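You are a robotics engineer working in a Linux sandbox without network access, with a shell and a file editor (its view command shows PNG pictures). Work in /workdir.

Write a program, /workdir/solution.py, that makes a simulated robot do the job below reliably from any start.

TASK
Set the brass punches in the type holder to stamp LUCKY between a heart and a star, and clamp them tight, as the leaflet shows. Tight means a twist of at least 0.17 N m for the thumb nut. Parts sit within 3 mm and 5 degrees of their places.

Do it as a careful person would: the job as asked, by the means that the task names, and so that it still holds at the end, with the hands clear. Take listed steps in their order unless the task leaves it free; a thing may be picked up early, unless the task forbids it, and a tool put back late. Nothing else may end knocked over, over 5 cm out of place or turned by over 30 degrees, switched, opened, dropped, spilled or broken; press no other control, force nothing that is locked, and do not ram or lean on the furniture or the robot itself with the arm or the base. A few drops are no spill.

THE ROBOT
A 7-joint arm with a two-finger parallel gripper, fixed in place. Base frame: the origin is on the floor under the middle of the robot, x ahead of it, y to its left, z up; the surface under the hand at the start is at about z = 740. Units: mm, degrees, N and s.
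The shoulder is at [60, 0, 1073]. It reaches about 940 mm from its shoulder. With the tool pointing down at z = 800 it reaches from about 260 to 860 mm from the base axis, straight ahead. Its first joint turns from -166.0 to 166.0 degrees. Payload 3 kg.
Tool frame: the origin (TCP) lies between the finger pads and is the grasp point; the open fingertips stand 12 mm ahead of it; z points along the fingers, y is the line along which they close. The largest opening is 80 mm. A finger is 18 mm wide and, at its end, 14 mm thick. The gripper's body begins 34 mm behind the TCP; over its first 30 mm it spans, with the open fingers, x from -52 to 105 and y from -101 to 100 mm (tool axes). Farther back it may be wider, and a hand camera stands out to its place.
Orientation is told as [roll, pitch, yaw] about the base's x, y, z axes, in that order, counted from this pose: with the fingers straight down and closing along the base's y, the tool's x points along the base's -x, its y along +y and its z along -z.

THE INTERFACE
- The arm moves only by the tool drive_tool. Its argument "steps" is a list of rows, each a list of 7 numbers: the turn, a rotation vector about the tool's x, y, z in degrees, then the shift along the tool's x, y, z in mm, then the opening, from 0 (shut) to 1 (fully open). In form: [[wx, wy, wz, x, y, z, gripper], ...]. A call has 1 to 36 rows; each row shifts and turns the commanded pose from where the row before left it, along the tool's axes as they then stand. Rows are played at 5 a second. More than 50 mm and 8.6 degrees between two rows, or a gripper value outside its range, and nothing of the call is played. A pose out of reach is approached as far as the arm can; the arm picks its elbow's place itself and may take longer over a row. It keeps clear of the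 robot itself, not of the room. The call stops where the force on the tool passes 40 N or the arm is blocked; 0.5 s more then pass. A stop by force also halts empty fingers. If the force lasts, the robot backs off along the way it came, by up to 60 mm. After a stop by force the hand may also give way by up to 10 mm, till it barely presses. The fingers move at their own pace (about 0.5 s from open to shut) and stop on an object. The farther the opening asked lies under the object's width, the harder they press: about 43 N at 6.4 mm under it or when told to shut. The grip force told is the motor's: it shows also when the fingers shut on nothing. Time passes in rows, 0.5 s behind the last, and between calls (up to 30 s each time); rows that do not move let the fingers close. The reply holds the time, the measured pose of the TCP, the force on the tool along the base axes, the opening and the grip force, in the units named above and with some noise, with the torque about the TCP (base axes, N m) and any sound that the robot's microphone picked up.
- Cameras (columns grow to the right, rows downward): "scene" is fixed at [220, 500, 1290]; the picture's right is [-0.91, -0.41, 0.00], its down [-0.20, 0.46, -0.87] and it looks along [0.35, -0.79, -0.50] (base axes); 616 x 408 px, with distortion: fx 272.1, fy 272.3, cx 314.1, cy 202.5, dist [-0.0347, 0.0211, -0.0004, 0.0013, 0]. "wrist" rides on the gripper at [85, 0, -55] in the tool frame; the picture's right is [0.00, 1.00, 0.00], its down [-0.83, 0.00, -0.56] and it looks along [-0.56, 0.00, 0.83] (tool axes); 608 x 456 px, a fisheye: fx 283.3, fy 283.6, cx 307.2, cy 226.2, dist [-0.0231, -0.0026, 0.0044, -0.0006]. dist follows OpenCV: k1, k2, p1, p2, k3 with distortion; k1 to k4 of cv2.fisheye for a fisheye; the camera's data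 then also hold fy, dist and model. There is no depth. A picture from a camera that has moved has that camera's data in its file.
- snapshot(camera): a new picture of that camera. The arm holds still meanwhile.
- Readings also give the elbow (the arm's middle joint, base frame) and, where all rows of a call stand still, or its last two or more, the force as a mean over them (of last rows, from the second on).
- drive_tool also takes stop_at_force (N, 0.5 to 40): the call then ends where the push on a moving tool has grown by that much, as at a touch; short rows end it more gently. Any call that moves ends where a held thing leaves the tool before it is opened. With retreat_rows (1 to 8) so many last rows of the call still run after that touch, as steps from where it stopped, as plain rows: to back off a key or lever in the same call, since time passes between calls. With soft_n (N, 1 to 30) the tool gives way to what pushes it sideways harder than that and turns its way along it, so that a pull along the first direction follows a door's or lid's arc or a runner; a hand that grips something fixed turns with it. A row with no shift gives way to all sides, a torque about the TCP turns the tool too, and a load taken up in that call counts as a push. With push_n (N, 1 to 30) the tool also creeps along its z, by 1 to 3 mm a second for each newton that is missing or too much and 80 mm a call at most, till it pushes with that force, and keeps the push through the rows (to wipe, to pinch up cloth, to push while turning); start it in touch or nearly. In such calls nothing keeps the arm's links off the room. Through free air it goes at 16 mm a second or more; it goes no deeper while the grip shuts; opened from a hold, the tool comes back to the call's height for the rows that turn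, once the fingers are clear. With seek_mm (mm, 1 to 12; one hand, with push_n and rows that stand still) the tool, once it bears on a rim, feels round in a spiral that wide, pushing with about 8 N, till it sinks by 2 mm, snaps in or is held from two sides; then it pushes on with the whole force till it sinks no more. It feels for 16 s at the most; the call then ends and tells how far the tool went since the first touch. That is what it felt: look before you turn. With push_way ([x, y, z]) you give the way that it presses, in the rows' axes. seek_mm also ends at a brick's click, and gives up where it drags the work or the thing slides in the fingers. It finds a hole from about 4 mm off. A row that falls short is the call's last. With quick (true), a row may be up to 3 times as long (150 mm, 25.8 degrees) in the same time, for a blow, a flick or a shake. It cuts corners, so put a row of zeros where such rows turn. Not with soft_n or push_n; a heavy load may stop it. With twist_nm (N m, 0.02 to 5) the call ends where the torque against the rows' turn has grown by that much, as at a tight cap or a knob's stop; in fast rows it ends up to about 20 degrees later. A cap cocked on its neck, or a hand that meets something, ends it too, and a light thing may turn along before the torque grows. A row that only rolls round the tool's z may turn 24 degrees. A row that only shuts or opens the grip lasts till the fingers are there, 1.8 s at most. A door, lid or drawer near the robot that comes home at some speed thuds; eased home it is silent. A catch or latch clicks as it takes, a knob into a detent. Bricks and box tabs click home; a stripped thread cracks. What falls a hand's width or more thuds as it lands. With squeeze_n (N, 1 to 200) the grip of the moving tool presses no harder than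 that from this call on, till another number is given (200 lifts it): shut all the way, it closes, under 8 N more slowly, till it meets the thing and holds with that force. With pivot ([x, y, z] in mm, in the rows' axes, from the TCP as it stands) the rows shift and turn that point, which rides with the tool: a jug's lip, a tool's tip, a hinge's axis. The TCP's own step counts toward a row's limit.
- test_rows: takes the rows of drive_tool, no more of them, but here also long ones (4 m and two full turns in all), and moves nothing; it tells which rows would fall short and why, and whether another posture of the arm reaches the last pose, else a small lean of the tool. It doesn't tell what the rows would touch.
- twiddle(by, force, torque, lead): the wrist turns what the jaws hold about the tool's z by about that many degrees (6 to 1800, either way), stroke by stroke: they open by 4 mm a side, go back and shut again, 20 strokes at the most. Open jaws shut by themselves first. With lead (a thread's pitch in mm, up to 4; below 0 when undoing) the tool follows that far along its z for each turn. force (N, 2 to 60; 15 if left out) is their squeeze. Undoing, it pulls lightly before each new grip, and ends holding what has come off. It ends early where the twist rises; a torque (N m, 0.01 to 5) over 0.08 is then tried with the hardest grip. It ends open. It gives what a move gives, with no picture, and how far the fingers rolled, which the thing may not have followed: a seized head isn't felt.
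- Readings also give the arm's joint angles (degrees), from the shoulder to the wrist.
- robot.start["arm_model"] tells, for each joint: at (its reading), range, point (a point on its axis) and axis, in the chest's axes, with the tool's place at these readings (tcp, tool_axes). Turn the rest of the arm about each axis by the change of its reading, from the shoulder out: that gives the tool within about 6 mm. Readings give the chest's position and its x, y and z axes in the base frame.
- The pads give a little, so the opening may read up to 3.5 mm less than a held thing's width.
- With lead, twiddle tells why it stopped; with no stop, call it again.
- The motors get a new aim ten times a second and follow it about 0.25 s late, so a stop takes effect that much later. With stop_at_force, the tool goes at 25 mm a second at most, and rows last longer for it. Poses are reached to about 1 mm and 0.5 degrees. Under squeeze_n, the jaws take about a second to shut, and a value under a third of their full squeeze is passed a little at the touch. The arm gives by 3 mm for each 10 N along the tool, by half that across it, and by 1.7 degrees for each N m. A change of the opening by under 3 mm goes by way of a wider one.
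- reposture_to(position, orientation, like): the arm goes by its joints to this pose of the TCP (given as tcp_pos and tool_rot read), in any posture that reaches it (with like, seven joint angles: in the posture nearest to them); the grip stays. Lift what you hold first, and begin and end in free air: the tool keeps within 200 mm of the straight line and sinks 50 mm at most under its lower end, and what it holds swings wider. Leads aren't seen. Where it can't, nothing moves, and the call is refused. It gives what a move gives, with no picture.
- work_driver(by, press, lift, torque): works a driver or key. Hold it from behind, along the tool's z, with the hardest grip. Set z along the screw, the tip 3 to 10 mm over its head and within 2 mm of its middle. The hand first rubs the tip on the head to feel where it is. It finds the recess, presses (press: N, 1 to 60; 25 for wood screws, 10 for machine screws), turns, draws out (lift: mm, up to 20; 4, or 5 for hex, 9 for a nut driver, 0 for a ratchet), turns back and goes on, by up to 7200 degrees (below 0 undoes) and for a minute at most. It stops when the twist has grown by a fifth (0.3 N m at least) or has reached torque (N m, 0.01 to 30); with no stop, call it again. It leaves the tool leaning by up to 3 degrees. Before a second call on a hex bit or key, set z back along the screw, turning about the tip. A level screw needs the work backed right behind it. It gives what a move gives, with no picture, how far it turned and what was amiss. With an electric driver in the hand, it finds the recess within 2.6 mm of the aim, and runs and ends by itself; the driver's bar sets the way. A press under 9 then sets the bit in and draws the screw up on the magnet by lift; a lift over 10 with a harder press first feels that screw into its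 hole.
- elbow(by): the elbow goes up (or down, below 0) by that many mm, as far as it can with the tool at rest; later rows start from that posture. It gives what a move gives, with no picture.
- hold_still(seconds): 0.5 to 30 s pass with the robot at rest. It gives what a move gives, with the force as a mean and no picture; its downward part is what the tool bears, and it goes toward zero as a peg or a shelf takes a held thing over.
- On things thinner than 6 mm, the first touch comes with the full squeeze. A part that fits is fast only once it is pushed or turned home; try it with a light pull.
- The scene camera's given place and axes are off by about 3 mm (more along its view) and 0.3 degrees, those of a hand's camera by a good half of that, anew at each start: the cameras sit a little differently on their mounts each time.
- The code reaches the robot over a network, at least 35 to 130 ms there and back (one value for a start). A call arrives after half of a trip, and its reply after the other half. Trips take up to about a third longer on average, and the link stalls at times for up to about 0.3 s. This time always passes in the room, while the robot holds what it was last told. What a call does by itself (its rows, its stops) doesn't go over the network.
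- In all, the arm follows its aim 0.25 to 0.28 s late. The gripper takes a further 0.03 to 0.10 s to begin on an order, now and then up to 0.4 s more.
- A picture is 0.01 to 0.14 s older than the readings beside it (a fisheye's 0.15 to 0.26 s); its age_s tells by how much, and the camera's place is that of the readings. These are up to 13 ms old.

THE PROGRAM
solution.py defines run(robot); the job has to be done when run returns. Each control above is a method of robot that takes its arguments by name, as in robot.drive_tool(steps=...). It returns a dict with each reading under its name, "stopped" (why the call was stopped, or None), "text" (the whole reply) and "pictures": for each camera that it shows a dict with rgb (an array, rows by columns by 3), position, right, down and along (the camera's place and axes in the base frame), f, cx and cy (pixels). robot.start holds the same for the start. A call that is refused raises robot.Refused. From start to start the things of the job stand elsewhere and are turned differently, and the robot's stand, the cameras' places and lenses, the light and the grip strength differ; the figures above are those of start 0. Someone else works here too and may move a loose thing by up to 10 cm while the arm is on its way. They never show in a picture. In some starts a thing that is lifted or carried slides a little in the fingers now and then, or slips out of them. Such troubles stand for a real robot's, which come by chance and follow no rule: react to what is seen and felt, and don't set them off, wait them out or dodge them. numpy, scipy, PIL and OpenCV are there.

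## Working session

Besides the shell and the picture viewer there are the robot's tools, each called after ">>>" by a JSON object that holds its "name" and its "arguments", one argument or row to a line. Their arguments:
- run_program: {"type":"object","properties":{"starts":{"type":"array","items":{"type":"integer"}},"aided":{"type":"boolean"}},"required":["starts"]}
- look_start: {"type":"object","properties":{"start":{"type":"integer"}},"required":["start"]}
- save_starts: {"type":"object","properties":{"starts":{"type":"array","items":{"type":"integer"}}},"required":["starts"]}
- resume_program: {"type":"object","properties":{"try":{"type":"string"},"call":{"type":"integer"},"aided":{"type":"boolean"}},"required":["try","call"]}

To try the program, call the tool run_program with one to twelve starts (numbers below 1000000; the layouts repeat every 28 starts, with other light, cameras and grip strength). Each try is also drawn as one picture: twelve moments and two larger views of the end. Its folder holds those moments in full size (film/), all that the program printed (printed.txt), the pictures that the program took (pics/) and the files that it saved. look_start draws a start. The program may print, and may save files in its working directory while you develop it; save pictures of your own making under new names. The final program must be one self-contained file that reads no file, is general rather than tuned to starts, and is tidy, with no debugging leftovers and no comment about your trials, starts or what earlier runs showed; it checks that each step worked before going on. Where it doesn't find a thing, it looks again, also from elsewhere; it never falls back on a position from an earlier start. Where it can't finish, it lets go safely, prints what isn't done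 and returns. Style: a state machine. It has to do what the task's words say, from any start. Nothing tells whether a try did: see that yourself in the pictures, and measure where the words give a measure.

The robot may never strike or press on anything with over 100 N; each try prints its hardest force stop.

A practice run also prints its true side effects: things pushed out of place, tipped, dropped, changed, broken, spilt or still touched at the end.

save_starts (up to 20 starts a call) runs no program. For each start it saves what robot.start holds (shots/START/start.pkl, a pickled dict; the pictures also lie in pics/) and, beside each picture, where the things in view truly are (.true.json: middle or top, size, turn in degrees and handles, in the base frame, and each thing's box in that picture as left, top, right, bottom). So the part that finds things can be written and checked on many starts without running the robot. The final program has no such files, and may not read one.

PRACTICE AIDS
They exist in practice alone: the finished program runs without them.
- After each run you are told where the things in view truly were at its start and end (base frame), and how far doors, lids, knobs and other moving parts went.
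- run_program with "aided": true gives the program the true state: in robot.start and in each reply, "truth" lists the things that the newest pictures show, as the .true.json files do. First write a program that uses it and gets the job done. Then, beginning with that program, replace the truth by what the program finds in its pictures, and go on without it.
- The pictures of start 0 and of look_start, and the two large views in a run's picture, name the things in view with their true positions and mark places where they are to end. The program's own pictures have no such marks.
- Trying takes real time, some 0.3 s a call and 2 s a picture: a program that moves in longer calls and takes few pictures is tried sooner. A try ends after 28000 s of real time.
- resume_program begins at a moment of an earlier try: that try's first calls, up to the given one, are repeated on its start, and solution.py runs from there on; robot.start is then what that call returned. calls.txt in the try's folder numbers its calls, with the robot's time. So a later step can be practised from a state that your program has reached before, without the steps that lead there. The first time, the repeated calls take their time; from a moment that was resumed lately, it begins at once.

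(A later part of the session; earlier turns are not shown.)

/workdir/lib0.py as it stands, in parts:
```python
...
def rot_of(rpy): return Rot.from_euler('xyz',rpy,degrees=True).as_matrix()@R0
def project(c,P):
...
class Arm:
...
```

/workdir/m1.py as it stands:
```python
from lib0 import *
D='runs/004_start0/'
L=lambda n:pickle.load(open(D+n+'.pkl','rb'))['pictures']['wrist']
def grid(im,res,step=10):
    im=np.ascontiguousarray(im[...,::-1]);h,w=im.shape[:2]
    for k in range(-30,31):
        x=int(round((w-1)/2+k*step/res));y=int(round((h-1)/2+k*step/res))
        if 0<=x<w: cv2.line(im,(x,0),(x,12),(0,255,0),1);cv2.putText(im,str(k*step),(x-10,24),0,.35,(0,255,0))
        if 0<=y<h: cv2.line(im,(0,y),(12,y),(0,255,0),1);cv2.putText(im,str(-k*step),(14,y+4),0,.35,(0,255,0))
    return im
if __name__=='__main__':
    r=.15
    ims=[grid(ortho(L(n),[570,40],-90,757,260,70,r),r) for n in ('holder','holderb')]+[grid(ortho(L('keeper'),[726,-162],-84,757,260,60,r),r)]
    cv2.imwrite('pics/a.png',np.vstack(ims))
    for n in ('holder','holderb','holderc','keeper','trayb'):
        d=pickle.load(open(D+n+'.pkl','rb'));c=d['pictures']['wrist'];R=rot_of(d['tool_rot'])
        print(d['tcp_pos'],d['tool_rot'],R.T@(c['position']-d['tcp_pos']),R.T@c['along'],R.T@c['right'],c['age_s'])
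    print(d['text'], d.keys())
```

```bash
cd /workdir; cat > cal.py <<'E'
from lib0 import *
from scipy.optimize import least_squares
from scipy.ndimage import map_coordinates,gaussian_filter1d
import sys
np.set_printoptions(precision=3,suppress=True,linewidth=150)
D='runs/005_start0/'
L=lambda n:pickle.load(open(D+n+'.pkl','rb'))['pictures']['wrist']
def corr(c,m):
    A=np.stack([c['right'],c['down'],c['along']],1)
    c=dict(c);c['position']=c['position']+A@m[:3]
    A=A@Rot.from_rotvec(m[3:6],degrees=True).as_matrix()
    c['right'],c['down'],c['along']=A.T
    if len(m)>6: c['f']*=1+m[6]/100;c['fy']*=1+m[6]/100
    return c
def seg(a,b,n):
    a=np.array(a,float);b=np.array(b,float);t=(np.arange(n)+1)/(n+1)
    return a+t[:,None]*(b-a),np.tile((b-a)/np.linalg.norm(b-a),(n,1))
def model(q):
    x,y,z,yaw,pl,pw,sy,ol,ow=q
    S=[seg([-ol,ow,0],[-ol,-ow,0],14),seg([ol,-ow,0],[ol,ow,0],14),seg([ol,ow,0],[-ol,ow,0],50),seg([-ol,-ow,0],[-58,-ow,0],12),seg([58,-ow,0],[ol,-ow,0],12),
       seg([-pl,-pw,0],[-pl,pw,0],10),seg([pl,pw,0],[pl,-pw,0],10),seg([-pl,pw,0],[pl,pw,0],30),seg([pl,-pw,0],[-pl,-pw,0],30),seg([-pl,sy,0],[pl,sy,0],30)]
    P=np.vstack([s[0] for s in S]);T=np.vstack([s[1] for s in S]);ids=np.concatenate([[i]*len(s[0]) for i,s in enumerate(S)])
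    R=Rot.from_euler('z',yaw,degrees=True).as_matrix()
    return P@R.T+[x,y,z],T@R.T,ids
def search(c,P,T,rng):
    uv=project(c,P);t=project(c,P+T*.2)-uv;t/=np.linalg.norm(t,axis=1)[:,None];n=np.stack([t[:,1],-t[:,0]],1)
    s=np.arange(-rng-1.5,rng+1.51,.25)
    Q=uv[:,None]+s[None,:,None]*n[:,None]
    g=c['rgb'].astype(float)@[.299,.587,.114]
    I=map_coordinates(g,[Q[...,1],Q[...,0]],order=1)
    G=gaussian_filter1d(I,2.5,axis=1,order=1)*4
    k=G[:,6:-6].argmax(1)+6;i=np.arange(len(k))
    a,b,cc=G[i,k-1],G[i,k],G[i,k+1]
    off=s[k]+.25*.5*(a-cc)/(a-2*b+cc-1e-9)
    ok=(b>4)&(b>=a)&(b>=cc)&(uv[:,1]<370)&~((uv[:,1]>288)&(abs(uv[:,0]-307)>90))
    return uv+off[:,None]*n,n,ok
if __name__=='__main__':
  C=[L(f'cal{i}') for i in range(13)]
  for usef in (0,1):
    x=np.array([570,40,758,-90,56.8,13.3,-17.5,0, 0,0,0,0,0,0,0.])
    mk=lambda x:np.r_[x[:7],100,22]
    for rng in (5,3,2,1.5):
        P,T,ids=model(mk(x));O=[search(corr(c,x[8:]),P,T,rng) for c in C]
        def res(x,split=False):
            P,_,_=model(mk(x))
            r=[(((project(corr(c,x[8:]),P)-o[0])*o[1]).sum(1)-x[7])*o[2] for c,o in zip(C,O)]
            return r if split else np.concatenate(r+[[x[14]*(1000*(1-usef))]])
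        x=least_squares(res,x,loss='soft_l1',f_scale=.2).x
    print(x)
    for r,o in zip(res(x,True),O):
        print(o[2].sum(),round(np.std(r[o[2]]),2),np.round([np.median(r[o[2]&(ids==i)]) if (o[2]&(ids==i)).any() else 0 for i in range(10)],2))
E
python3 cal.py
```

```text
[569.583  40.491 760.021 -89.936  56.845  13.426 -17.48    0.021   0.609   0.409  -1.499  -0.209  -0.023   0.072  -0.   ]
212 0.36 [-0.18 -0.1  -0.23  0.08  0.05 -0.16  0.08  0.75 -0.31 -0.05]
212 0.23 [ 0.09 -0.12  0.2  -0.54 -0.26 -0.41  0.26 -0.01 -0.15 -0.14]
212 0.19 [ 0.04 -0.11  0.04  0.11 -0.28 -0.07  0.1   0.17 -0.03 -0.11]
212 0.33 [-0.06 -0.18  0.43  0.05 -0.4   0.08  0.15 -0.13  0.03 -0.45]
212 0.24 [-0.03  0.07  0.2  -0.4  -0.34  0.16 -0.23 -0.14  0.04 -0.23]
165 0.28 [-0.11  0.   -0.06 -0.14  0.    0.15  0.    0.34 -0.33  0.25]
185 0.18 [ 0.   -0.   -0.01 -0.22 -0.15  0.06 -0.07  0.12 -0.15  0.06]
210 0.41 [-0.46  0.32 -0.11 -0.38 -0.29 -0.09 -0.04 -0.74 -0.12 -0.02]
212 0.33 [-0.61  0.27  0.14 -0.7  -0.12  0.25 -0.07 -0.11  0.29 -0.03]
212 0.2 [ 0.18 -0.16  0.21 -0.07 -0.2   0.03  0.26  0.09  0.02 -0.21]
211 0.34 [-0.9   0.39 -0.01 -0.54  0.2   0.2  -0.09  0.18 -0.01  0.15]
176 0.41 [ 0.    0.67 -0.05  0.    0.3  -0.66  0.27  0.26 -0.42  0.24]
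181 0.24 [ 0.14  0.    0.16 -0.31  0.07 -0.27  0.07  0.13 -0.11  0.26]
[569.577  40.492 760.036 -89.937  56.842  13.421 -17.468   0.023   0.611   0.411  -1.178  -0.208  -0.024   0.074  -0.203]
212 0.35 [-0.12 -0.03 -0.22  0.1   0.07 -0.19  0.05  0.74 -0.32 -0.03]
212 0.23 [ 0.11 -0.1   0.19 -0.57 -0.28 -0.37  0.3  -0.02 -0.13 -0.15]
212 0.19 [ 0.09 -0.06  0.04  0.13 -0.26 -0.09  0.08  0.17 -0.05 -0.08]
212 0.33 [-0.06 -0.17  0.39  0.04 -0.4   0.12  0.21 -0.11  0.02 -0.44]
212 0.24 [ 0.02  0.08  0.21 -0.4  -0.35  0.14 -0.24 -0.16  0.04 -0.22]
165 0.28 [-0.12  0.   -0.1  -0.16  0.    0.18  0.    0.34 -0.3   0.24]
185 0.19 [ 0.   -0.1  -0.03 -0.18 -0.22 -0.   -0.1   0.1  -0.14  0.07]
209 0.4 [-0.4   0.38 -0.08 -0.4  -0.31 -0.12 -0.06 -0.65 -0.11 -0.02]
212 0.34 [-0.61  0.27  0.13 -0.74 -0.14  0.31 -0.02 -0.09  0.31 -0.05]
212 0.19 [ 0.22 -0.12  0.21 -0.05 -0.2   0.02  0.24  0.09  0.01 -0.18]
211 0.35 [-0.89  0.44  0.   -0.56  0.21  0.19 -0.1   0.16 -0.01  0.16]
176 0.38 [ 0.    0.66 -0.07  0.    0.28 -0.48  0.3   0.26 -0.38  0.22]
181 0.25 [ 0.04  0.    0.17 -0.38  0.09 -0.3   0.    0.11 -0.12  0.27]
```

```bash
cd /workdir; cat > m2.py <<'E'
from cal import *
from m1 import grid
m=np.array([0.609,0.409,-1.499,-0.209,-0.023,0.072])
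K=lambda n:corr(L(n),m)
def plane(c,o,ex,ey,w,h,res):
    nx=int(round(w/res));ny=int(round(h/res))
    X,Y=np.meshgrid((np.arange(nx)-(nx-1)/2)*res,(np.arange(ny)-(ny-1)/2)*res)
    uv=project(c,np.array(o)+X[...,None]*np.array(ex)-Y[...,None]*np.array(ey)).astype(np.float32)
    return (255*(cv2.remap(c['rgb'],uv[...,0],uv[...,1],cv2.INTER_CUBIC)/255.)**.7).astype(np.uint8)
if __name__=='__main__':
    r=.1
    P={'j':(703,16,-96,0),'u':(704,67,-1,0),'heart':(705,118,-87,1),'v':(706,169,89,2),'k':(707,220,-91,2),'c':(759,15,179,3),'y':(760,66,92,3),'t':(761,117,-1,4),'star':(751,158,-75,5),'l':(763,219,89,5)}
    ims=[]
    for n,(x,y,a,i) in P.items():
        a=np.radians(a)
        ims.append(grid(plane(K(f'tr{i}'),[x-.4,y+.5,767],[np.cos(a),np.sin(a),0],[-np.sin(a),np.cos(a),0],34,34,r),r,5))
    side=[grid(plane(K(n),[695.6,67.5,756],[0,-1,0],[0,0,1],34,34,r),r,5) for n in ('tr8','tr7')]
    side.append(grid(plane(K('tr6'),[704.6,110.5,756],[1,0.05,0],[0,0,1],34,34,r),r,5))
    side.append(grid(plane(K('cal3'),[583,40.5+50,760],[0,-1,0],[0,0,1],34,34,r),r,5))
    side.append(grid(plane(K('cal5'),[569.5,120.5,770],[1,0,0],[0,0,1],34,34,r),r,5))
    cv2.imwrite('pics/a.png',np.vstack([np.hstack(ims[:5]),np.hstack(ims[5:]),np.hstack(side)]))
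E
python3 m2.py
```

```text
(no output)
```

View /workdir/pics/a.png

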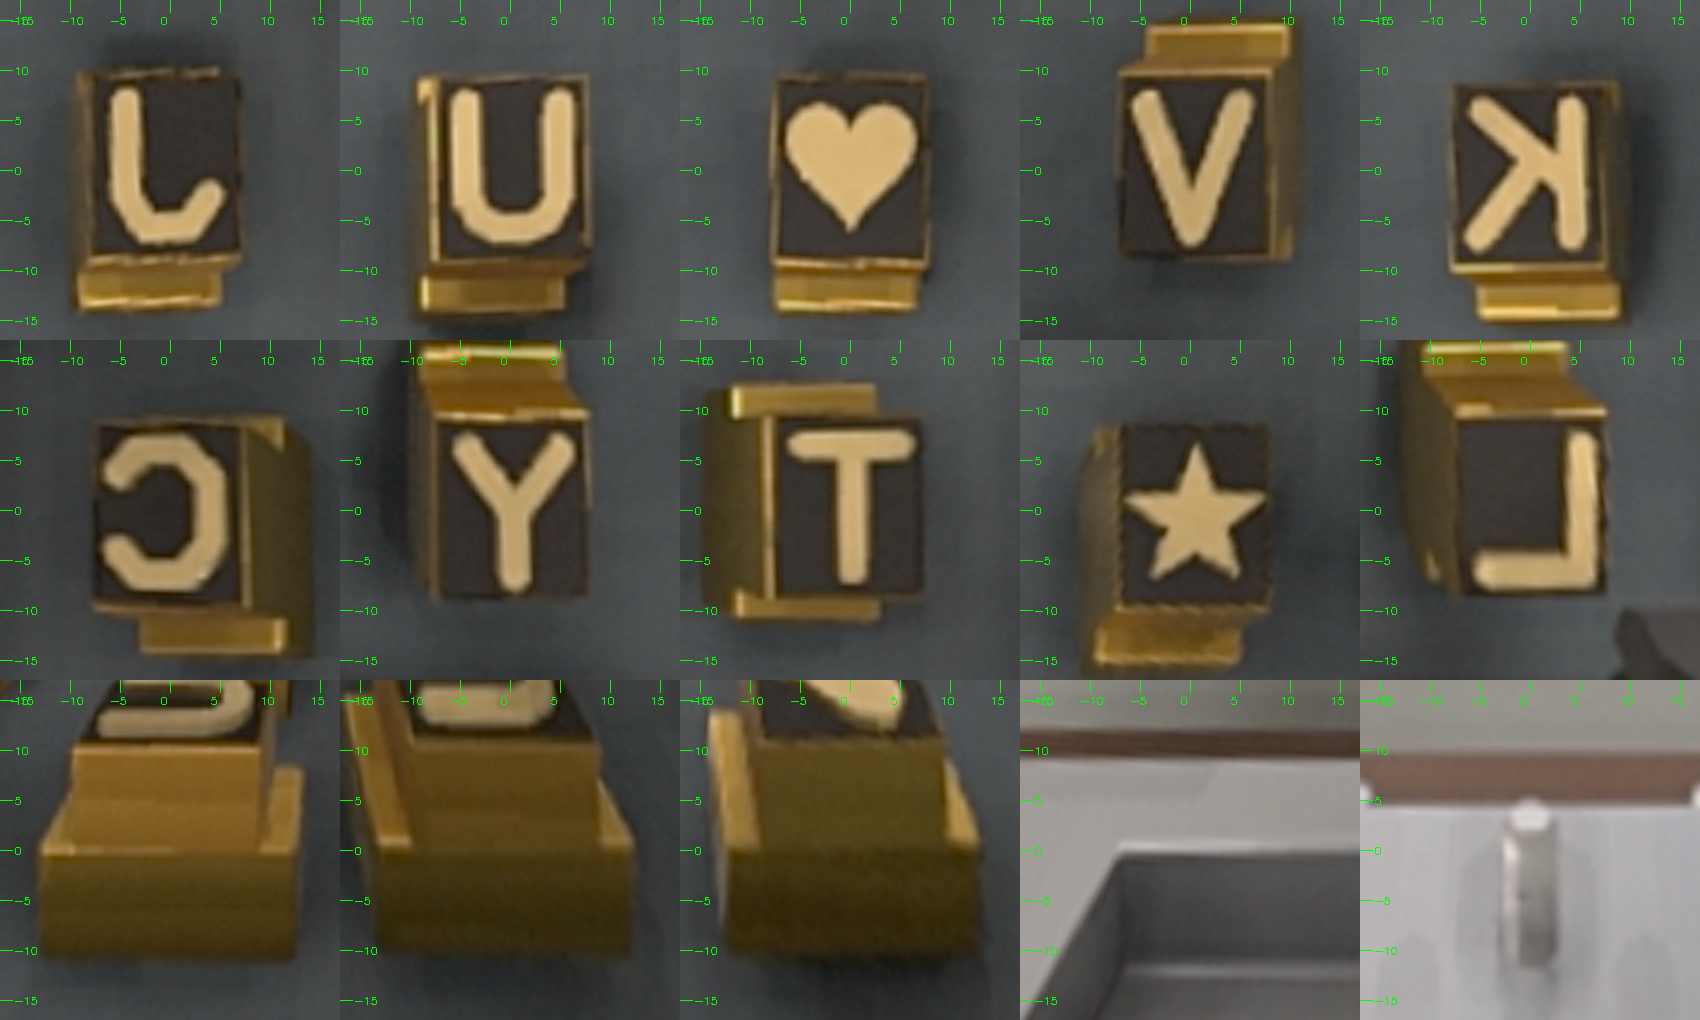

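```bash
cd /workdir; cat > m3.py <<'E'
from m2 import *
from scipy.optimize import minimize
L4=lambda i:corr(pickle.load(open(f'runs/004_start0/leaf{i}.pkl','rb'))['pictures']['wrist'],m)
def rect(c,q,u0,u1,v0,v1,res=1):
    o=np.array([q[0],11,740.]);a=np.radians(q[1]);ex=np.array([np.cos(a),np.sin(a),0]);n=np.array([-np.sin(a),np.cos(a),0])
    t=np.radians(q[2]);up=n*np.sin(t)+np.array([0,0,np.cos(t)])
    U,V=np.meshgrid(np.arange(u0,u1,res),np.arange(v1,v0,-res))
    uv=project(c,o+U[...,None]*ex+V[...,None]*up).astype(np.float32)
    g=cv2.remap(c['rgb'],uv[...,0],uv[...,1],cv2.INTER_LINEAR).mean(2);g=cv2.GaussianBlur(g,(0,0),1.5)-cv2.GaussianBlur(g,(0,0),8)
    return g/np.linalg.norm(g)
C=[L4(i) for i in range(8)]
pairs=[(2,3,-80,80,10,170),(0,3,20,200,10,170),(4,5,50,170,5,90),(6,7,-170,-50,5,90),(3,5,0,120,5,90)]
f=lambda q:-sum((rect(C[a],q,*b4)*rect(C[b],q,*b4)).sum() for a,b,*b4 in pairs)
r=minimize(f,[826,-91,28],method='Nelder-Mead',options=dict(initial_simplex=np.array([826,-91,28])+np.vstack([np.zeros(3),np.eye(3)*2])));print(r.x,r.fun)
E
python3 m3.py
cat lib0.py > solution.py; cat >> solution.py <<'E'
class Arm2(Arm):
    def go(s,p,R=None,g=None,step=45,turn=8,**k):
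        R=s.R if R is None else R
        r=Arm.go(s,p,R,g,step,turn,**k)
        if not r['stopped']: s.p=np.array(p,float);s.R=R
        return r
    def still(s,n=1):
        L=s.last=s.r.drive_tool(steps=[[0,0,0,0,0,0,s.g]]*n)
    def snap(s,name,cam='wrist'):
        r=s.r.snapshot(camera=cam);r['last']=s.last
        pickle.dump(r,open(name+'.pkl','wb'));return r
def run(robot):
    a=Arm2(robot)
    T={t['name']:t for t in robot.start['truth']}
    p=np.array(T['heart punch']['centre']);az=np.arctan2(p[1],p[0])-.15
    a.go([560*np.cos(az),560*np.sin(az),1000],rot_of([0,10,np.degrees(az)]));a.still();r=a.snap('over')
    T.update({t['name']:t for t in r['truth']})
    h=T['type holder'];H=Rot.from_euler('z',h['yaw'],degrees=True).as_matrix();o=np.array([*h['centre'][:2],760])
    for i,(p,pitch,yaw) in enumerate((([0,30,50],25,90),([0,0,70],0,0),([0,0,70],0,180),([-60,130,80],20,90))):
        a.go(o+H@p,rot_of([0,pitch,h['yaw']+yaw])) if i!=2 else (a.go(o+H@p,rot_of([0,0,h['yaw']+90])),a.go(o+H@p,rot_of([0,0,h['yaw']+180])))
        a.still();r=a.snap(f'v{i}');T.update({t['name']:t for t in r['truth']})
    for n,t in T.items():
        print('REL',n,np.round(H.T@(np.array(t['centre'])-o)),t['yaw']-h['yaw'],t['size'])
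    print('\n'*1500)
E
```

```text
[824.775 -90.05   29.941] -3.5850887414878314
```

>>> {"name": "run_program", "arguments": {
  "starts": [9,22,24],
  "aided": true
}}

```text
start 9: the program ran to its end; ended at 20 s after 16 calls; force stops 0; side effects: none; picture: runs/006_start9/film.png
truly, at the start (base frame, mm): star punch middle [765.0, 366.0, 756.0], turned -95.0 degrees; letter y punch middle [749.0, 273.0, 756.0], turned -164.0 degrees; letter k punch middle [709.0, 416.0, 756.0], turned -89.0 degrees; letter c punch middle [767.0, 213.0, 756.0], turned -179.0 degrees; letter u punch middle [711.0, 263.0, 756.0], turned 1.0 degrees; letter l punch middle [765.0, 417.0, 756.0], turned 91.0 degrees; heart punch middle [710.0, 314.0, 756.0], turned -85.0 degrees; keeper plate middle [740.0, -38.0, 754.0], turned -87.0 degrees; thumb nut middle [653.0, 101.0, 747.0], turned 66.0 degrees; thumb nut middle [562.0, -1.0, 747.0], turned -13.0 degrees; type holder middle [570.0, 190.0, 756.0], turned -90.0 degrees; keeper rest middle [740.0, -38.0, 746.0], turned -87.0 degrees; letter j punch middle [711.0, 212.0, 756.0], turned -94.0 degrees
truly, at the end (base frame, mm): star punch middle [765.0, 366.0, 756.0], turned -95.0 degrees; letter y punch middle [749.0, 273.0, 756.0], turned -164.0 degrees; letter k punch middle [709.0, 416.0, 756.0], turned -89.0 degrees; letter c punch middle [767.0, 213.0, 756.0], turned -179.0 degrees; letter u punch middle [711.0, 263.0, 756.0], turned 1.0 degrees; letter l punch middle [765.0, 417.0, 756.0], turned 91.0 degrees; heart punch middle [710.0, 314.0, 756.0], turned -85.0 degrees; keeper plate middle [740.0, -38.0, 754.0], turned -87.0 degrees; thumb nut middle [653.0, 101.0, 747.0], turned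 66.0 degrees; thumb nut middle [562.0, -1.0, 747.0], turned -13.0 degrees; letter j punch middle [711.0, 212.0, 756.0], turned -94.0 degrees; type tray middle [738.0, 314.0, 745.0], turned -89.0 degrees; letter t punch middle [766.0, 315.0, 756.0], turned 1.0 degrees; letter v punch middle [709.0, 365.0, 756.0], turned 91.0 degrees; type holder middle [570.0, 190.0, 756.0], turned -90.0 degrees; leaflet middle [919.0, 190.0, 873.0], turned -90.0 degrees
None [15.7, 52.9, 5.7, 69.5, 2.5, 76.8, 19.1] []
REL star punch [-176.  195.   -4.] -5.0 [16.0, 26.0, 23.0]
REL letter y punch [-83. 179.  -4.] -74.0 [16.0, 26.0, 23.0]
REL letter k punch [-226.  139.   -4.] 1.0 [16.0, 26.0, 23.0]
REL letter c punch [-23. 197.  -4.] -89.0 [16.0, 26.0, 23.0]
REL letter u punch [-73. 141.  -4.] 91.0 [16.0, 26.0, 23.0]
REL letter l punch [-227.  195.   -4.] 181.0 [16.0, 26.0, 23.0]
REL heart punch [-124.  140.   -4.] 5.0 [16.0, 26.0, 23.0]
REL keeper plate [228. 170.  -6.] 3.0 [190.0, 33.0, 5.0]
REL thumb nut [191.  -8. -13.] 77.0 [24.0, 24.0, 14.0]
REL type holder [ 0.  0. -4.] 0.0 [200.0, 44.0, 33.0]
REL keeper rest [228. 170. -14.] 3.0 [142.0, 52.0, 12.0]
REL letter j punch [-22. 141.  -4.] -4.0 [16.0, 26.0, 23.0]
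REL type tray [-124.  168.  -15.] 1.0 [280.0, 135.0, 11.0]
REL letter v punch [-175.  139.   -4.] 181.0 [16.0, 26.0, 23.0]
REL letter t punch [-125.  196.   -4.] 91.0 [16.0, 26.0, 23.0]
REL leaflet [  0. 349. 113.] 0.0 [420.0, 193.0, 265.0]

start 22: the program ran to its end; ended at 22 s after 16 calls; force stops 0; side effects: none; picture: runs/006_start22/film.png
truly, at the start (base frame, mm): star punch middle [725.0, 304.0, 756.0], turned 118.0 degrees; letter y punch middle [745.0, 186.0, 756.0], turned 103.0 degrees; letter k punch middle [654.0, 341.0, 756.0], turned -21.0 degrees; letter c punch middle [753.0, 136.0, 756.0], turned -170.0 degrees; letter u punch middle [690.0, 177.0, 756.0], turned 10.0 degrees; letter l punch middle [719.0, 337.0, 756.0], turned 100.0 degrees; heart punch middle [681.0, 227.0, 756.0], turned -76.0 degrees; keeper plate middle [768.0, -89.0, 754.0], turned -83.0 degrees; thumb nut middle [650.0, -76.0, 747.0], turned -90.0 degrees; thumb nut middle [595.0, -130.0, 747.0], turned 81.0 degrees; type holder middle [570.0, 90.0, 756.0], turned -90.0 degrees
truly, at the end (base frame, mm): star punch middle [725.0, 304.0, 756.0], turned 118.0 degrees; letter y punch middle [745.0, 186.0, 756.0], turned 103.0 degrees; letter k punch middle [654.0, 341.0, 756.0], turned -21.0 degrees; letter c punch middle [753.0, 136.0, 756.0], turned -170.0 degrees; letter u punch middle [690.0, 177.0, 756.0], turned 10.0 degrees; letter l punch middle [719.0, 337.0, 756.0], turned 100.0 degrees; heart punch middle [681.0, 227.0, 756.0], turned -76.0 degrees; keeper plate middle [768.0, -89.0, 754.0], turned -83.0 degrees; thumb nut middle [650.0, -76.0, 747.0], turned -90.0 degrees; thumb nut middle [595.0, -130.0, 747.0], turned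 81.0 degrees; letter j punch middle [698.0, 127.0, 756.0], turned -85.0 degrees; letter t punch middle [736.0, 237.0, 756.0], turned 10.0 degrees; type tray middle [709.0, 232.0, 745.0], turned -80.0 degrees; letter v punch middle [672.0, 278.0, 756.0], turned 100.0 degrees; type holder middle [570.0, 90.0, 756.0], turned -90.0 degrees; leaflet middle [919.0, 90.0, 873.0], turned -90.0 degrees
[9.2, 47.1, 3.9, 79.8, 1.6, 72.9, 11.9] []
REL star punch [-214.  155.   -4.] 208.0 [16.0, 26.0, 23.0]
REL letter y punch [-96. 175.  -4.] 193.0 [16.0, 26.0, 23.0]
REL letter k punch [-251.   84.   -4.] 69.0 [16.0, 26.0, 23.0]
REL letter c punch [-46. 183.  -4.] -80.0 [16.0, 26.0, 23.0]
REL letter u punch [-87. 120.  -4.] 100.0 [16.0, 26.0, 23.0]
REL letter l punch [-247.  149.   -4.] 190.0 [16.0, 26.0, 23.0]
REL heart punch [-137.  111.   -4.] 14.0 [16.0, 26.0, 23.0]
REL keeper plate [179. 198.  -6.] 7.0 [190.0, 33.0, 5.0]
REL thumb nut [220.  25. -13.] 171.0 [24.0, 24.0, 14.0]
REL type holder [ 0.  0. -4.] 0.0 [200.0, 44.0, 33.0]
REL letter j punch [-37. 128.  -4.] 5.0 [16.0, 26.0, 23.0]
REL letter v punch [-188.  102.   -4.] 190.0 [16.0, 26.0, 23.0]
REL type tray [-142.  139.  -15.] 10.0 [280.0, 135.0, 11.0]
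REL letter t punch [-147.  166.   -4.] 100.0 [16.0, 26.0, 23.0]
REL keeper rest [179. 198. -14.] 7.0 [142.0, 52.0, 12.0]
REL leaflet [  0. 349. 113.] 0.0 [420.0, 193.0, 265.0]

start 24: the program ran to its end; ended at 19 s after 16 calls; force stops 0; side effects: none; picture: runs/006_start24/film.png
truly, at the start (base frame, mm): star punch middle [689.0, -352.0, 756.0], turned 180.0 degrees; letter y punch middle [627.0, -441.0, 756.0], turned 149.0 degrees; letter k punch middle [677.0, -290.0, 756.0], turned -134.0 degrees; letter c punch middle [575.0, -476.0, 756.0], turned 136.0 degrees; letter u punch middle [571.0, -400.0, 756.0], turned -44.0 degrees; letter l punch middle [717.0, -329.0, 756.0], turned 46.0 degrees; heart punch middle [606.0, -363.0, 756.0], turned -130.0 degrees; keeper plate middle [427.0, -608.0, 754.0], turned -139.0 degrees; thumb nut middle [333.0, -504.0, 747.0], turned -111.0 degrees; thumb nut middle [379.0, -549.0, 747.0], turned -19.0 degrees; type holder middle [467.0, -339.0, 756.0], turned -135.0 degrees; letter j punch middle [535.0, -436.0, 756.0], turned -139.0 degrees; keeper rest middle [427.0, -608.0, 746.0], turned -139.0 degrees
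truly, at the end (base frame, mm): star punch middle [689.0, -352.0, 756.0], turned 180.0 degrees; letter y punch middle [627.0, -441.0, 756.0], turned 149.0 degrees; letter k punch middle [677.0, -290.0, 756.0], turned -134.0 degrees; letter c punch middle [575.0, -476.0, 756.0], turned 136.0 degrees; letter u punch middle [571.0, -400.0, 756.0], turned -44.0 degrees; letter l punch middle [717.0, -329.0, 756.0], turned 46.0 degrees; heart punch middle [606.0, -363.0, 756.0], turned -130.0 degrees; keeper plate middle [427.0, -608.0, 754.0], turned -139.0 degrees; thumb nut middle [333.0, -504.0, 747.0], turned -111.0 degrees; thumb nut middle [379.0, -549.0, 747.0], turned -19.0 degrees; letter t punch middle [646.0, -402.0, 756.0], turned -44.0 degrees; type tray middle [626.0, -383.0, 745.0], turned -134.0 degrees; letter v punch middle [642.0, -327.0, 756.0], turned 46.0 degrees; letter j punch middle [535.0, -436.0, 756.0], turned -139.0 degrees; type holder middle [467.0, -339.0, 756.0], turned -135.0 degrees; leaflet middle [696.0, -605.0, 873.0], turned -133.0 degrees
.1 None [-42.6, 49.0, 8.2, 76.5, -3.0, 74.8, 10.6] []
REL star punch [-148.  166.   -4.] 315.0 [16.0, 26.0, 23.0]
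REL letter y punch [-41. 185.  -4.] 284.0 [16.0, 26.0, 23.0]
REL letter k punch [-183.  114.   -4.] 1.0 [16.0, 26.0, 23.0]
REL letter c punch [ 21. 173.  -4.] 271.0 [16.0, 26.0, 23.0]
REL letter u punch [-30. 117.  -4.] 91.0 [16.0, 26.0, 23.0]
REL letter l punch [-184.  170.   -4.] 181.0 [16.0, 26.0, 23.0]
REL heart punch [-81. 115.  -4.] 5.0 [16.0, 26.0, 23.0]
REL keeper plate [218. 162.  -6.] -4.0 [190.0, 33.0, 5.0]
REL thumb nut [211.  86. -13.] 116.0 [24.0, 24.0, 14.0]
REL type holder [ 0.  0. -4.] 0.0 [200.0, 44.0, 33.0]
REL letter j punch [ 21. 117.  -4.] -4.0 [16.0, 26.0, 23.0]
REL keeper rest [218. 162. -14.] -4.0 [142.0, 52.0, 12.0]
REL type tray [-81. 144. -15.] 1.0 [280.0, 135.0, 11.0]
REL letter v punch [-132.  115.   -4.] 181.0 [16.0, 26.0, 23.0]
REL letter t punch [-82. 171.  -4.] 91.0 [16.0, 26.0, 23.0]
REL leaflet [ 26. 350. 113.] 2.0 [420.0, 193.0, 265.0]
```

```bash
cd /workdir; cat > lib1.py <<'E'
class Arm2(Arm):
    quiet=False
    def show(s,tag=''):
        L=s.last
        print(tag,L['clock'],L['tcp_pos'],L['tool_rot'],'F',L.get('mean force',L['force']),'T',L['wrist_torque'],'w',L['width'],L['grip_force'],L['stopped'] or '',[ (k,v) for k,v in L.items() if k not in KNOWN] or '')
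    def go(s,p,R=None,g=None,step=45,turn=8,tail=0,**k):
        R=s.R if R is None else R;g=s.g if g is None else g
        rows=s.rows(p,R,g,step,turn)+[[0,0,0,0,0,0,g]]*tail
        for i in range(0,len(rows),36):
            s.last=s.r.drive_tool(steps=rows[i:i+36],**k)
            if s.last['stopped']: break
        s.g=g;s.p=np.array(p,float);s.R=R
        if s.last['stopped']: s.sync()
        if not s.quiet: s.show('go '+str(np.round(p,1)))
        return s.last
    def sync(s): s.p=s.pos()
    def pos(s): return np.array(s.last['tcp_pos'],float)
    def still(s,n=1,g=None,**k):
        if g is not None: s.g=g
        s.last=s.r.drive_tool(steps=[[0,0,0,0,0,0,s.g]]*n,**k)
        if not s.quiet: s.show('  still')
    def snap(s,name,cam='wrist'):
        r=s.r.snapshot(camera=cam);r['last']=s.last
        pickle.dump(r,open(name+'.pkl','wb'));return r
KNOWN={'stopped','text','clock','tcp_pos','tool_rot','force','mean force','wrist_torque','width','grip_force','joint angles','elbow','chest position','chest axes','truth','pictures',"joints allow a turn about the tool's z of"}
E
cat lib0.py lib1.py > solution.py; cat >> solution.py <<'E'
def run(robot):
    a=Arm2(robot);a.quiet=True
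    np.set_printoptions(precision=2,suppress=True,linewidth=200)
    a.go([570,40,850],rot_of([0,0,-90]))
    rng=np.random.default_rng(0)
    for name,k in (('fast',dict(step=20)),('tail5',dict(step=20,tail=5)),('slow4',dict(step=4)),('slow1',dict(step=1)),('slow4tail',dict(step=4,tail=5)),('saf',dict(step=4,stop_at_force=10)),('tiny',{}),('soft',{})):
        E=[];E0=[]
        for i in range(10):
            p=np.array([570,40,800])+rng.uniform(-30,30,3)*[1,1,0]
            a.go(p+[0,0,20],step=20);E0.append(a.pos()-a.p)
            if name=='tiny':
                a.go(p+[0,0,.2],step=4);a.go(p,step=.02)
            elif name=='soft': a.go(p,step=4,soft_n=5)
            else: a.go(p,**k)
            E.append(a.pos()-p)
        E=np.array(E);E0=np.array(E0)
        print(name,E.mean(0),E.std(0),'change',(E-E0).mean(0),(E-E0).std(0),a.last['clock']);print(E.T)
E
```

```text
(no output)
```

>>> {"name": "run_program", "arguments": {
  "starts": [0],
  "aided": true
}}

```text
start 0: the program ran to its end; ended at 284 s after 171 calls; force stops 0; side effects: none; picture: runs/007_start0/film.png
truly, at the start (base frame, mm): star punch middle [751.0, 158.0, 756.0], turned -75.0 degrees; letter y punch middle [760.0, 66.0, 756.0], turned 92.0 degrees; letter k punch middle [707.0, 220.0, 756.0], turned -91.0 degrees; letter c punch middle [759.0, 15.0, 756.0], turned 179.0 degrees; letter u punch middle [704.0, 67.0, 756.0], turned -1.0 degrees; letter l punch middle [763.0, 219.0, 756.0], turned 89.0 degrees; heart punch middle [705.0, 118.0, 756.0], turned -87.0 degrees; keeper plate middle [726.0, -162.0, 754.0], turned -84.0 degrees; thumb nut middle [514.0, 222.0, 747.0], turned -24.0 degrees; thumb nut middle [525.0, -220.0, 747.0], turned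 124.0 degrees; type holder middle [570.0, 40.0, 756.0], turned -90.0 degrees; keeper rest middle [726.0, -162.0, 746.0], turned -84.0 degrees
truly, at the end (base frame, mm): star punch middle [751.0, 158.0, 756.0], turned -75.0 degrees; letter y punch middle [760.0, 66.0, 756.0], turned 92.0 degrees; letter k punch middle [707.0, 220.0, 756.0], turned -91.0 degrees; letter c punch middle [759.0, 15.0, 756.0], turned 179.0 degrees; letter u punch middle [704.0, 67.0, 756.0], turned -1.0 degrees; letter l punch middle [763.0, 219.0, 756.0], turned 89.0 degrees; heart punch middle [705.0, 118.0, 756.0], turned -87.0 degrees; keeper plate middle [726.0, -162.0, 754.0], turned -84.0 degrees; thumb nut middle [514.0, 222.0, 747.0], turned -24.0 degrees; thumb nut middle [525.0, -220.0, 747.0], turned 124.0 degrees; type holder middle [570.0, 40.0, 756.0], turned -90.0 degrees; letter j punch middle [703.0, 16.0, 756.0], turned -96.0 degrees; type tray middle [733.0, 118.0, 745.0], turned -91.0 degrees; letter v punch middle [706.0, 169.0, 756.0], turned 89.0 degrees; letter t punch middle [761.0, 117.0, 756.0], turned -1.0 degrees; keeper rest middle [726.0, -162.0, 746.0], turned -84.0 degrees
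fast [ 0.09 -0.14 -0.02] [0.79 1.25 0.69] change [ 0.59 -0.29  0.15] [0.85 1.08 0.88] 22.7
[[-0.42 -0.29  0.7  -1.   -1.14  1.16  1.32  0.24  0.08  0.25]
 [ 0.61 -2.6  -1.77  0.05 -0.82  1.51  1.54 -0.14  0.38 -0.13]
 [ 0.7  -0.1   1.   -0.8  -0.7  -0.3   0.3   0.6   0.3  -1.2 ]]
tail5 [-0.19  0.21  0.86] [0.97 0.88 0.88] change [-0.29 -0.01  0.12] [0.96 0.83 1.18] 51.7
[[-0.31  0.71 -1.85 -0.07  0.64 -1.52  0.16  1.44 -0.97 -0.18]
 [-0.44  0.98 -0.97 -0.29  0.83  1.67  1.04  0.61 -1.02 -0.34]
 [-0.8   0.7   2.7   0.5   0.7   1.8   1.3   0.4   0.7   0.6 ]]
slow4 [-0.2   0.14  1.  ] [0.73 0.35 0.71] change [0.85 0.33 0.48] [0.89 0.89 1.1 ] 78.5
[[-0.47 -0.12 -0.07  1.67  0.18 -0.31 -1.14 -1.05 -0.38 -0.32]
 [-0.01 -0.12  0.57  0.25  0.92  0.09 -0.1   0.04 -0.37  0.1 ]
 [ 0.7  -0.2   1.2   1.   -0.2   1.5   1.5   0.9   2.1   1.5 ]]
slow1 [-0.18  0.28  0.89] [0.39 0.52 0.59] change [ 0.42  0.15 -0.17] [1.2  1.45 1.18] 135.9
[[ 0.75 -0.32 -0.03 -0.04 -0.41 -0.84 -0.13 -0.   -0.38 -0.36]
 [ 0.32  0.43  1.14 -0.3   0.39 -0.27  0.88 -0.65  0.43  0.42]
 [ 1.1   1.    1.    0.6   0.5  -0.1   2.2   1.1   1.2   0.3 ]]
slow4tail [-0.94  0.53  1.95] [0.6  0.54 0.5 ] change [-0.14  0.13  0.28] [0.75 0.87 0.92] 173.3
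[[ 0.14 -1.23 -0.29 -0.9  -1.48 -0.77 -0.94 -1.04 -0.69 -2.16]
 [ 1.08  0.57  1.05  0.13  0.87 -0.49 -0.26  0.5   1.1   0.78]
 [ 2.6   2.1   0.8   1.8   2.3   1.5   2.5   1.7   2.1   2.1 ]]
saf [-0.61  0.68  2.19] [0.69 0.63 0.63] change [-0.16 -0.08  0.08] [0.95 1.18 1.15] 201.1
[[-2.   -0.16 -0.53 -1.07 -0.33  0.37 -1.58 -0.3  -0.11 -0.4 ]
 [ 1.1   1.17 -0.31  1.45 -0.19  0.41  1.26  0.24  1.36  0.26]
 [ 2.    2.6   2.4   2.9   1.9   2.3   1.9   3.2   0.8   1.9 ]]
tiny [-1.    0.8   2.68] [0.64 0.78 0.91] change [ 0.62 -0.11  0.82] [1.08 0.67 1.14] 256.6
[[-0.64 -1.6  -0.43 -1.5   0.19 -1.28 -1.5  -1.65 -0.16 -1.44]
 [ 0.87  0.52 -0.52  1.05 -0.34  0.32  1.41  1.85  1.87  1.  ]
 [ 0.9   4.    1.9   1.6   3.5   2.9   2.9   2.7   3.6   2.8 ]]
soft [-3.08  0.17  3.59] [1.2  0.41 0.55] change [0.09 0.02 0.04] [0.32 0.25 0.44] 284.1
[[-0.43 -2.25 -2.01 -2.56 -3.71 -4.24 -3.82 -3.72 -4.66 -3.39]
 [ 0.52  0.23 -0.14 -0.02 -0.12 -0.19 -0.08 -0.25  0.77  0.97]
 [ 3.3   3.5   4.2   4.3   4.3   3.7   2.8   3.9   3.1   2.8 ]]
```

```bash
cd /workdir; cat $(ls -d runs/* | tail -1)/printed.txt | head -16
```

```text
fast [ 0.09 -0.14 -0.02] [0.79 1.25 0.69] change [ 0.59 -0.29  0.15] [0.85 1.08 0.88] 22.7
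[[-0.42 -0.29  0.7  -1.   -1.14  1.16  1.32  0.24  0.08  0.25]
 [ 0.61 -2.6  -1.77  0.05 -0.82  1.51  1.54 -0.14  0.38 -0.13]
 [ 0.7  -0.1   1.   -0.8  -0.7  -0.3   0.3   0.6   0.3  -1.2 ]]
tail5 [-0.19  0.21  0.86] [0.97 0.88 0.88] change [-0.29 -0.01  0.12] [0.96 0.83 1.18] 51.7
[[-0.31  0.71 -1.85 -0.07  0.64 -1.52  0.16  1.44 -0.97 -0.18]
 [-0.44  0.98 -0.97 -0.29  0.83  1.67  1.04  0.61 -1.02 -0.34]
 [-0.8   0.7   2.7   0.5   0.7   1.8   1.3   0.4   0.7   0.6 ]]
slow4 [-0.2   0.14  1.  ] [0.73 0.35 0.71] change [0.85 0.33 0.48] [0.89 0.89 1.1 ] 78.5
[[-0.47 -0.12 -0.07  1.67  0.18 -0.31 -1.14 -1.05 -0.38 -0.32]
 [-0.01 -0.12  0.57  0.25  0.92  0.09 -0.1   0.04 -0.37  0.1 ]
 [ 0.7  -0.2   1.2   1.   -0.2   1.5   1.5   0.9   2.1   1.5 ]]
slow1 [-0.18  0.28  0.89] [0.39 0.52 0.59] change [ 0.42  0.15 -0.17] [1.2  1.45 1.18] 135.9
[[ 0.75 -0.32 -0.03 -0.04 -0.41 -0.84 -0.13 -0.   -0.38 -0.36]
 [ 0.32  0.43  1.14 -0.3   0.39 -0.27  0.88 -0.65  0.43  0.42]
 [ 1.1   1.    1.    0.6   0.5  -0.1   2.2   1.1   1.2   0.3 ]]
```

```bash
cd /workdir; cat >> lib1.py <<'E'
def fine(a,p,R=None,n=4,tol=.3,step=4,**k):
    R=a.R if R is None else R
    for i in range(n):
        a.p=a.pos();a.R=rot_of(a.last['tool_rot'])
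        a.go(p,R,step=step,**{'soft_n':10,**k})
        if np.linalg.norm((a.pos()-p)*[1,1,.5])<tol: break
E
cat lib0.py lib1.py > solution.py; cat >> solution.py <<'E'
def run(robot):
    a=Arm2(robot)
    # k
    R=rot_of([0,0,-91]);p=np.array([706.6,220.5,769])
    a.go(p+[0,0,60],R,g=.45)
    fine(a,p+[0,0,15]);fine(a,p);a.snap('g0')
    a.still(4,g=0,squeeze_n=30);a.snap('g1')
    a.go(p+[0,0,30],step=10);a.snap('g2')
    R=rot_of([0,0,-90]);q=np.array([569.6,40.5+44,773])
    a.go(q+[0,0,35],R)
    fine(a,q+[0,0,15]);a.snap('g3')
    a.p=a.pos();a.go(q-[0,0,2],step=2,soft_n=2,stop_at_force=6);print(a.last['text']);a.snap('g4')
    a.still(3)
    a.p=a.pos();a.go(a.p+[0,0,2],step=1,soft_n=2);a.still(3)
    a.p=a.pos();a.go(a.p+[0,8,0],step=1,stop_at_force=4);a.still(3)
    a.still(3,push_n=5,soft_n=2);a.snap('g5')
    a.still(3,g=.4)
    a.p=a.pos();a.go(a.p+[0,0,30],step=10);r=a.snap('g6')
E
```

```text
(no output)
```

>>> {"name": "run_program", "arguments": {
  "starts": [0],
  "aided": true
}}

```text
start 0: the program ran to its end; ended at 33 s after 27 calls; force stops 0; side effects: none; picture: runs/008_start0/film.png
truly, at the start (base frame, mm): star punch middle [751.0, 158.0, 756.0], turned -75.0 degrees; letter y punch middle [760.0, 66.0, 756.0], turned 92.0 degrees; letter k punch middle [707.0, 220.0, 756.0], turned -91.0 degrees; letter c punch middle [759.0, 15.0, 756.0], turned 179.0 degrees; letter u punch middle [704.0, 67.0, 756.0], turned -1.0 degrees; letter l punch middle [763.0, 219.0, 756.0], turned 89.0 degrees; heart punch middle [705.0, 118.0, 756.0], turned -87.0 degrees; keeper plate middle [726.0, -162.0, 754.0], turned -84.0 degrees; thumb nut middle [514.0, 222.0, 747.0], turned -24.0 degrees; thumb nut middle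 [525.0, -220.0, 747.0], turned 124.0 degrees; type holder middle [570.0, 40.0, 756.0], turned -90.0 degrees; keeper rest middle [726.0, -162.0, 746.0], turned -84.0 degrees
truly, at the end (base frame, mm): star punch middle [751.0, 158.0, 756.0], turned -75.0 degrees; letter y punch middle [760.0, 66.0, 756.0], turned 92.0 degrees; letter k punch middle [570.0, 89.0, 760.0], turned -90.0 degrees; letter c punch middle [759.0, 15.0, 756.0], turned 179.0 degrees; letter u punch middle [704.0, 67.0, 756.0], turned -1.0 degrees; letter l punch middle [763.0, 219.0, 756.0], turned 89.0 degrees; heart punch middle [705.0, 118.0, 756.0], turned -87.0 degrees; keeper plate middle [726.0, -162.0, 754.0], turned -84.0 degrees; thumb nut middle [514.0, 222.0, 747.0], turned -24.0 degrees; thumb nut middle [525.0, -220.0, 747.0], turned 124.0 degrees; type holder middle [570.0, 40.0, 756.0], turned -90.0 degrees; letter j punch middle [703.0, 16.0, 756.0], turned -96.0 degrees; letter v punch middle [706.0, 169.0, 756.0], turned 89.0 degrees; type tray middle [733.0, 118.0, 745.0], turned -91.0 degrees; letter t punch middle [761.0, 117.0, 756.0], turned -1.0 degrees; keeper rest middle [726.0, -162.0, 746.0], turned -84.0 degrees
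2, -0.3, -1.5] T [-0.02, -0.03, 0.04] w 18.8 26.4  
go [569.6  84.5 808. ] 16.9 [570.3, 80.8, 806.3] [0.0, 0.1, -89.9] F [1.0, -0.6, -0.9] T [-0.01, 0.01, -0.01] w 18.8 26.1  
go [569.6  84.5 788. ] 18.5 [569.8, 84.5, 788.1] [0.1, 0.2, -89.9] F [0.3, 0.3, -0.3] T [-0.02, 0.01, -0.01] w 18.8 25.7  
go [569.6  84.5 771. ] 21.1 [570.1, 84.8, 772.4] [0.0, 0.2, -89.9] F [-0.8, 1.1, 1.4] T [0.0, -0.02, -0.01] w 18.8 25.8 stopped in row 9: the force on the tool changed by as much as was asked; the commanded pose now lies on the row's line, as far along as the tool got [('stopped in row 9', "the force on the tool changed by as much as was asked; the commanded pose now lies on the row's line, as far along as the tool got")]
clock: 21.1
tcp_pos: [570.1, 84.8, 772.4]
tool_rot: [0.0, 0.2, -89.9]
force: [-0.8, 1.1, 1.4]
wrist_torque: [0.0, -0.02, -0.01]
width: 18.8
grip_force: 25.8
joint angles: [12.6, 28.1, -2.7, 132.2, 4.1, 19.7, 96.2]
elbow: [277.2, 43.5, 1314.1]
joints allow a turn about the tool's z of: [60.0, -350.0]
chest position: [-0.2, 0.1, 1072.9]
chest axes: [[1.0, 0.0, 0.0], [0.0, 1.0, 0.0], [0.0, 0.0, 1.0]]
stopped in row 9: the force on the tool changed by as much as was asked; the commanded pose now lies on the row's line, as far along as the tool got
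  still 22.4 [570.1, 84.8, 772.4] [0.0, 0.2, -89.9] F [-0.3, -0.22, 0.17] T [0.0, -0.02, 0.0] w 18.8 26.3  
go [570.1  84.8 774.4] 23.4 [570.0, 84.6, 774.3] [0.0, 0.2, -89.9] F [-0.1, 0.0, -1.1] T [-0.02, -0.02, -0.03] w 18.8 25.7  
  still 24.9 [570.0, 84.6, 774.3] [0.0, 0.2, -89.9] F [-0.21, -0.19, -0.91] T [-0.02, 0.01, -0.01] w 18.8 26.2  
go [570.   92.6 774.3] 27.3 [570.0, 89.2, 773.8] [0.0, 0.1, -89.9] F [-0.3, -1.1, -1.1] T [-0.03, 0.02, 0.01] w 18.8 25.4 stopped in row 8: the force on the tool changed by as much as was asked; the commanded pose now lies on the row's line, as far along as the tool got [('stopped in row 8', "the force on the tool changed by as much as was asked; the commanded pose now lies on the row's line, as far along as the tool got")]
  still 28.5 [570.0, 89.2, 773.7] [0.0, 0.1, -89.9] F [-0.29, -0.89, -0.82] T [-0.01, 0.04, 0.0] w 18.8 25.8  
  still 29.7 [570.3, 89.6, 772.5] [0.1, 0.1, -89.9] F [-2.04, -0.3, 4.22] T [-0.05, 0.03, -0.01] w 18.8 25.6  
  still 31.7 [570.3, 89.5, 772.6] [0.0, 0.1, -89.9] F [0.08, -0.13, 0.14] T [-0.02, 0.01, -0.03] w 32.4 0.1  
go [570.3  89.5 802.6] 32.9 [569.2, 90.3, 798.8] [0.1, 0.2, -89.9] F [1.0, -0.6, -0.5] T [0.01, 0.0, 0.0] w 32.4 0.1
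```

```bash
cd /workdir; D=$(ls -d runs/* | tail -1); head -32 $D/printed.txt; cat > crops.py <<'E'
import sys,pickle,cv2,numpy as np
D=sys.argv[1];ims=[]
for n in sys.argv[2:]:
    im=pickle.load(open(f'{D}/{n}.pkl','rb'))['pictures']['wrist']['rgb'][220:400,207:407,::-1]
    im=cv2.resize((255*(im/255.)**.7).astype(np.uint8),None,fx=2.4,fy=2.4,interpolation=cv2.INTER_CUBIC);cv2.putText(im,n,(5,20),0,.7,(0,255,0),2);ims.append(im)
while len(ims)%3: ims.append(ims[0]*0)
cv2.imwrite('pics/a.png',np.vstack([np.hstack(ims[i:i+3]) for i in range(0,len(ims),3)]))
E
python3 crops.py $D g0 g1 g2 g3 g5 g6
```

```text
go [706.6 220.5 829. ] 3.3 [705.4, 222.7, 828.2] [-0.1, 0.0, -91.0] F [-0.4, -0.4, -0.6] T [0.0, -0.02, 0.01] w 35.5 0.0  
go [706.6 220.5 784. ] 6.3 [707.4, 219.7, 784.2] [0.1, 0.1, -91.0] F [0.4, -0.5, 0.0] T [-0.02, -0.02, -0.03] w 35.5 0.1  
go [706.6 220.5 784. ] 7.1 [706.2, 220.1, 784.4] [0.1, 0.1, -91.0] F [0.3, 0.3, -0.6] T [-0.04, 0.04, -0.01] w 35.5 0.1  
go [706.6 220.5 784. ] 8.0 [707.1, 220.9, 783.3] [0.1, 0.1, -91.0] F [-0.5, -0.4, -0.3] T [0.05, 0.02, 0.01] w 35.5 0.1  
go [706.6 220.5 784. ] 8.8 [706.1, 220.3, 784.4] [-0.3, -0.1, -91.0] F [-0.9, 0.4, -0.2] T [0.0, -0.01, -0.02] w 35.5 0.0  
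go [706.6 220.5 769. ] 10.2 [707.2, 220.4, 769.6] [0.1, -0.2, -91.1] F [0.1, -0.3, 0.5] T [0.0, -0.02, -0.02] w 35.5 0.0  
go [706.6 220.5 769. ] 11.0 [706.5, 220.6, 768.5] [0.0, -0.2, -91.1] F [-0.5, 0.5, 0.6] T [-0.01, 0.01, 0.0] w 35.5 0.1  
  still 13.7 [706.6, 220.7, 768.5] [0.1, -0.2, -91.1] F [0.31, 0.06, 0.07] T [0.01, 0.02, 0.0] w 18.8 26.1  
go [706.6 220.5 799. ] 15.0 [704.3, 220.8, 798.8] [0.0, -0.2, -91.0] F [0.2, -0.3, -1.5] T [-0.02, -0.03, 0.04] w 18.8 26.4  
go [569.6  84.5 808. ] 16.9 [570.3, 80.8, 806.3] [0.0, 0.1, -89.9] F [1.0, -0.6, -0.9] T [-0.01, 0.01, -0.01] w 18.8 26.1  
go [569.6  84.5 788. ] 18.5 [569.8, 84.5, 788.1] [0.1, 0.2, -89.9] F [0.3, 0.3, -0.3] T [-0.02, 0.01, -0.01] w 18.8 25.7  
go [569.6  84.5 771. ] 21.1 [570.1, 84.8, 772.4] [0.0, 0.2, -89.9] F [-0.8, 1.1, 1.4] T [0.0, -0.02, -0.01] w 18.8 25.8 stopped in row 9: the force on the tool changed by as much as was asked; the commanded pose now lies on the row's line, as far along as the tool got [('stopped in row 9', "the force on the tool changed by as much as was asked; the commanded pose now lies on the row's line, as far along as the tool got")]
clock: 21.1
tcp_pos: [570.1, 84.8, 772.4]
tool_rot: [0.0, 0.2, -89.9]
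force: [-0.8, 1.1, 1.4]
wrist_torque: [0.0, -0.02, -0.01]
width: 18.8
grip_force: 25.8
joint angles: [12.6, 28.1, -2.7, 132.2, 4.1, 19.7, 96.2]
elbow: [277.2, 43.5, 1314.1]
joints allow a turn about the tool's z of: [60.0, -350.0]
chest position: [-0.2, 0.1, 1072.9]
chest axes: [[1.0, 0.0, 0.0], [0.0, 1.0, 0.0], [0.0, 0.0, 1.0]]
stopped in row 9: the force on the tool changed by as much as was asked; the commanded pose now lies on the row's line, as far along as the tool got
  still 22.4 [570.1, 84.8, 772.4] [0.0, 0.2, -89.9] F [-0.3, -0.22, 0.17] T [0.0, -0.02, 0.0] w 18.8 26.3  
go [570.1  84.8 774.4] 23.4 [570.0, 84.6, 774.3] [0.0, 0.2, -89.9] F [-0.1, 0.0, -1.1] T [-0.02, -0.02, -0.03] w 18.8 25.7  
  still 24.9 [570.0, 84.6, 774.3] [0.0, 0.2, -89.9] F [-0.21, -0.19, -0.91] T [-0.02, 0.01, -0.01] w 18.8 26.2  
go [570.   92.6 774.3] 27.3 [570.0, 89.2, 773.8] [0.0, 0.1, -89.9] F [-0.3, -1.1, -1.1] T [-0.03, 0.02, 0.01] w 18.8 25.4 stopped in row 8: the force on the tool changed by as much as was asked; the commanded pose now lies on the row's line, as far along as the tool got [('stopped in row 8', "the force on the tool changed by as much as was asked; the commanded pose now lies on the row's line, as far along as the tool got")]
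  still 28.5 [570.0, 89.2, 773.7] [0.0, 0.1, -89.9] F [-0.29, -0.89, -0.82] T [-0.01, 0.04, 0.0] w 18.8 25.8  
  still 29.7 [570.3, 89.6, 772.5] [0.1, 0.1, -89.9] F [-2.04, -0.3, 4.22] T [-0.05, 0.03, -0.01] w 18.8 25.6  
  still 31.7 [570.3, 89.5, 772.6] [0.0, 0.1, -89.9] F [0.08, -0.13, 0.14] T [-0.02, 0.01, -0.03] w 32.4 0.1  
```

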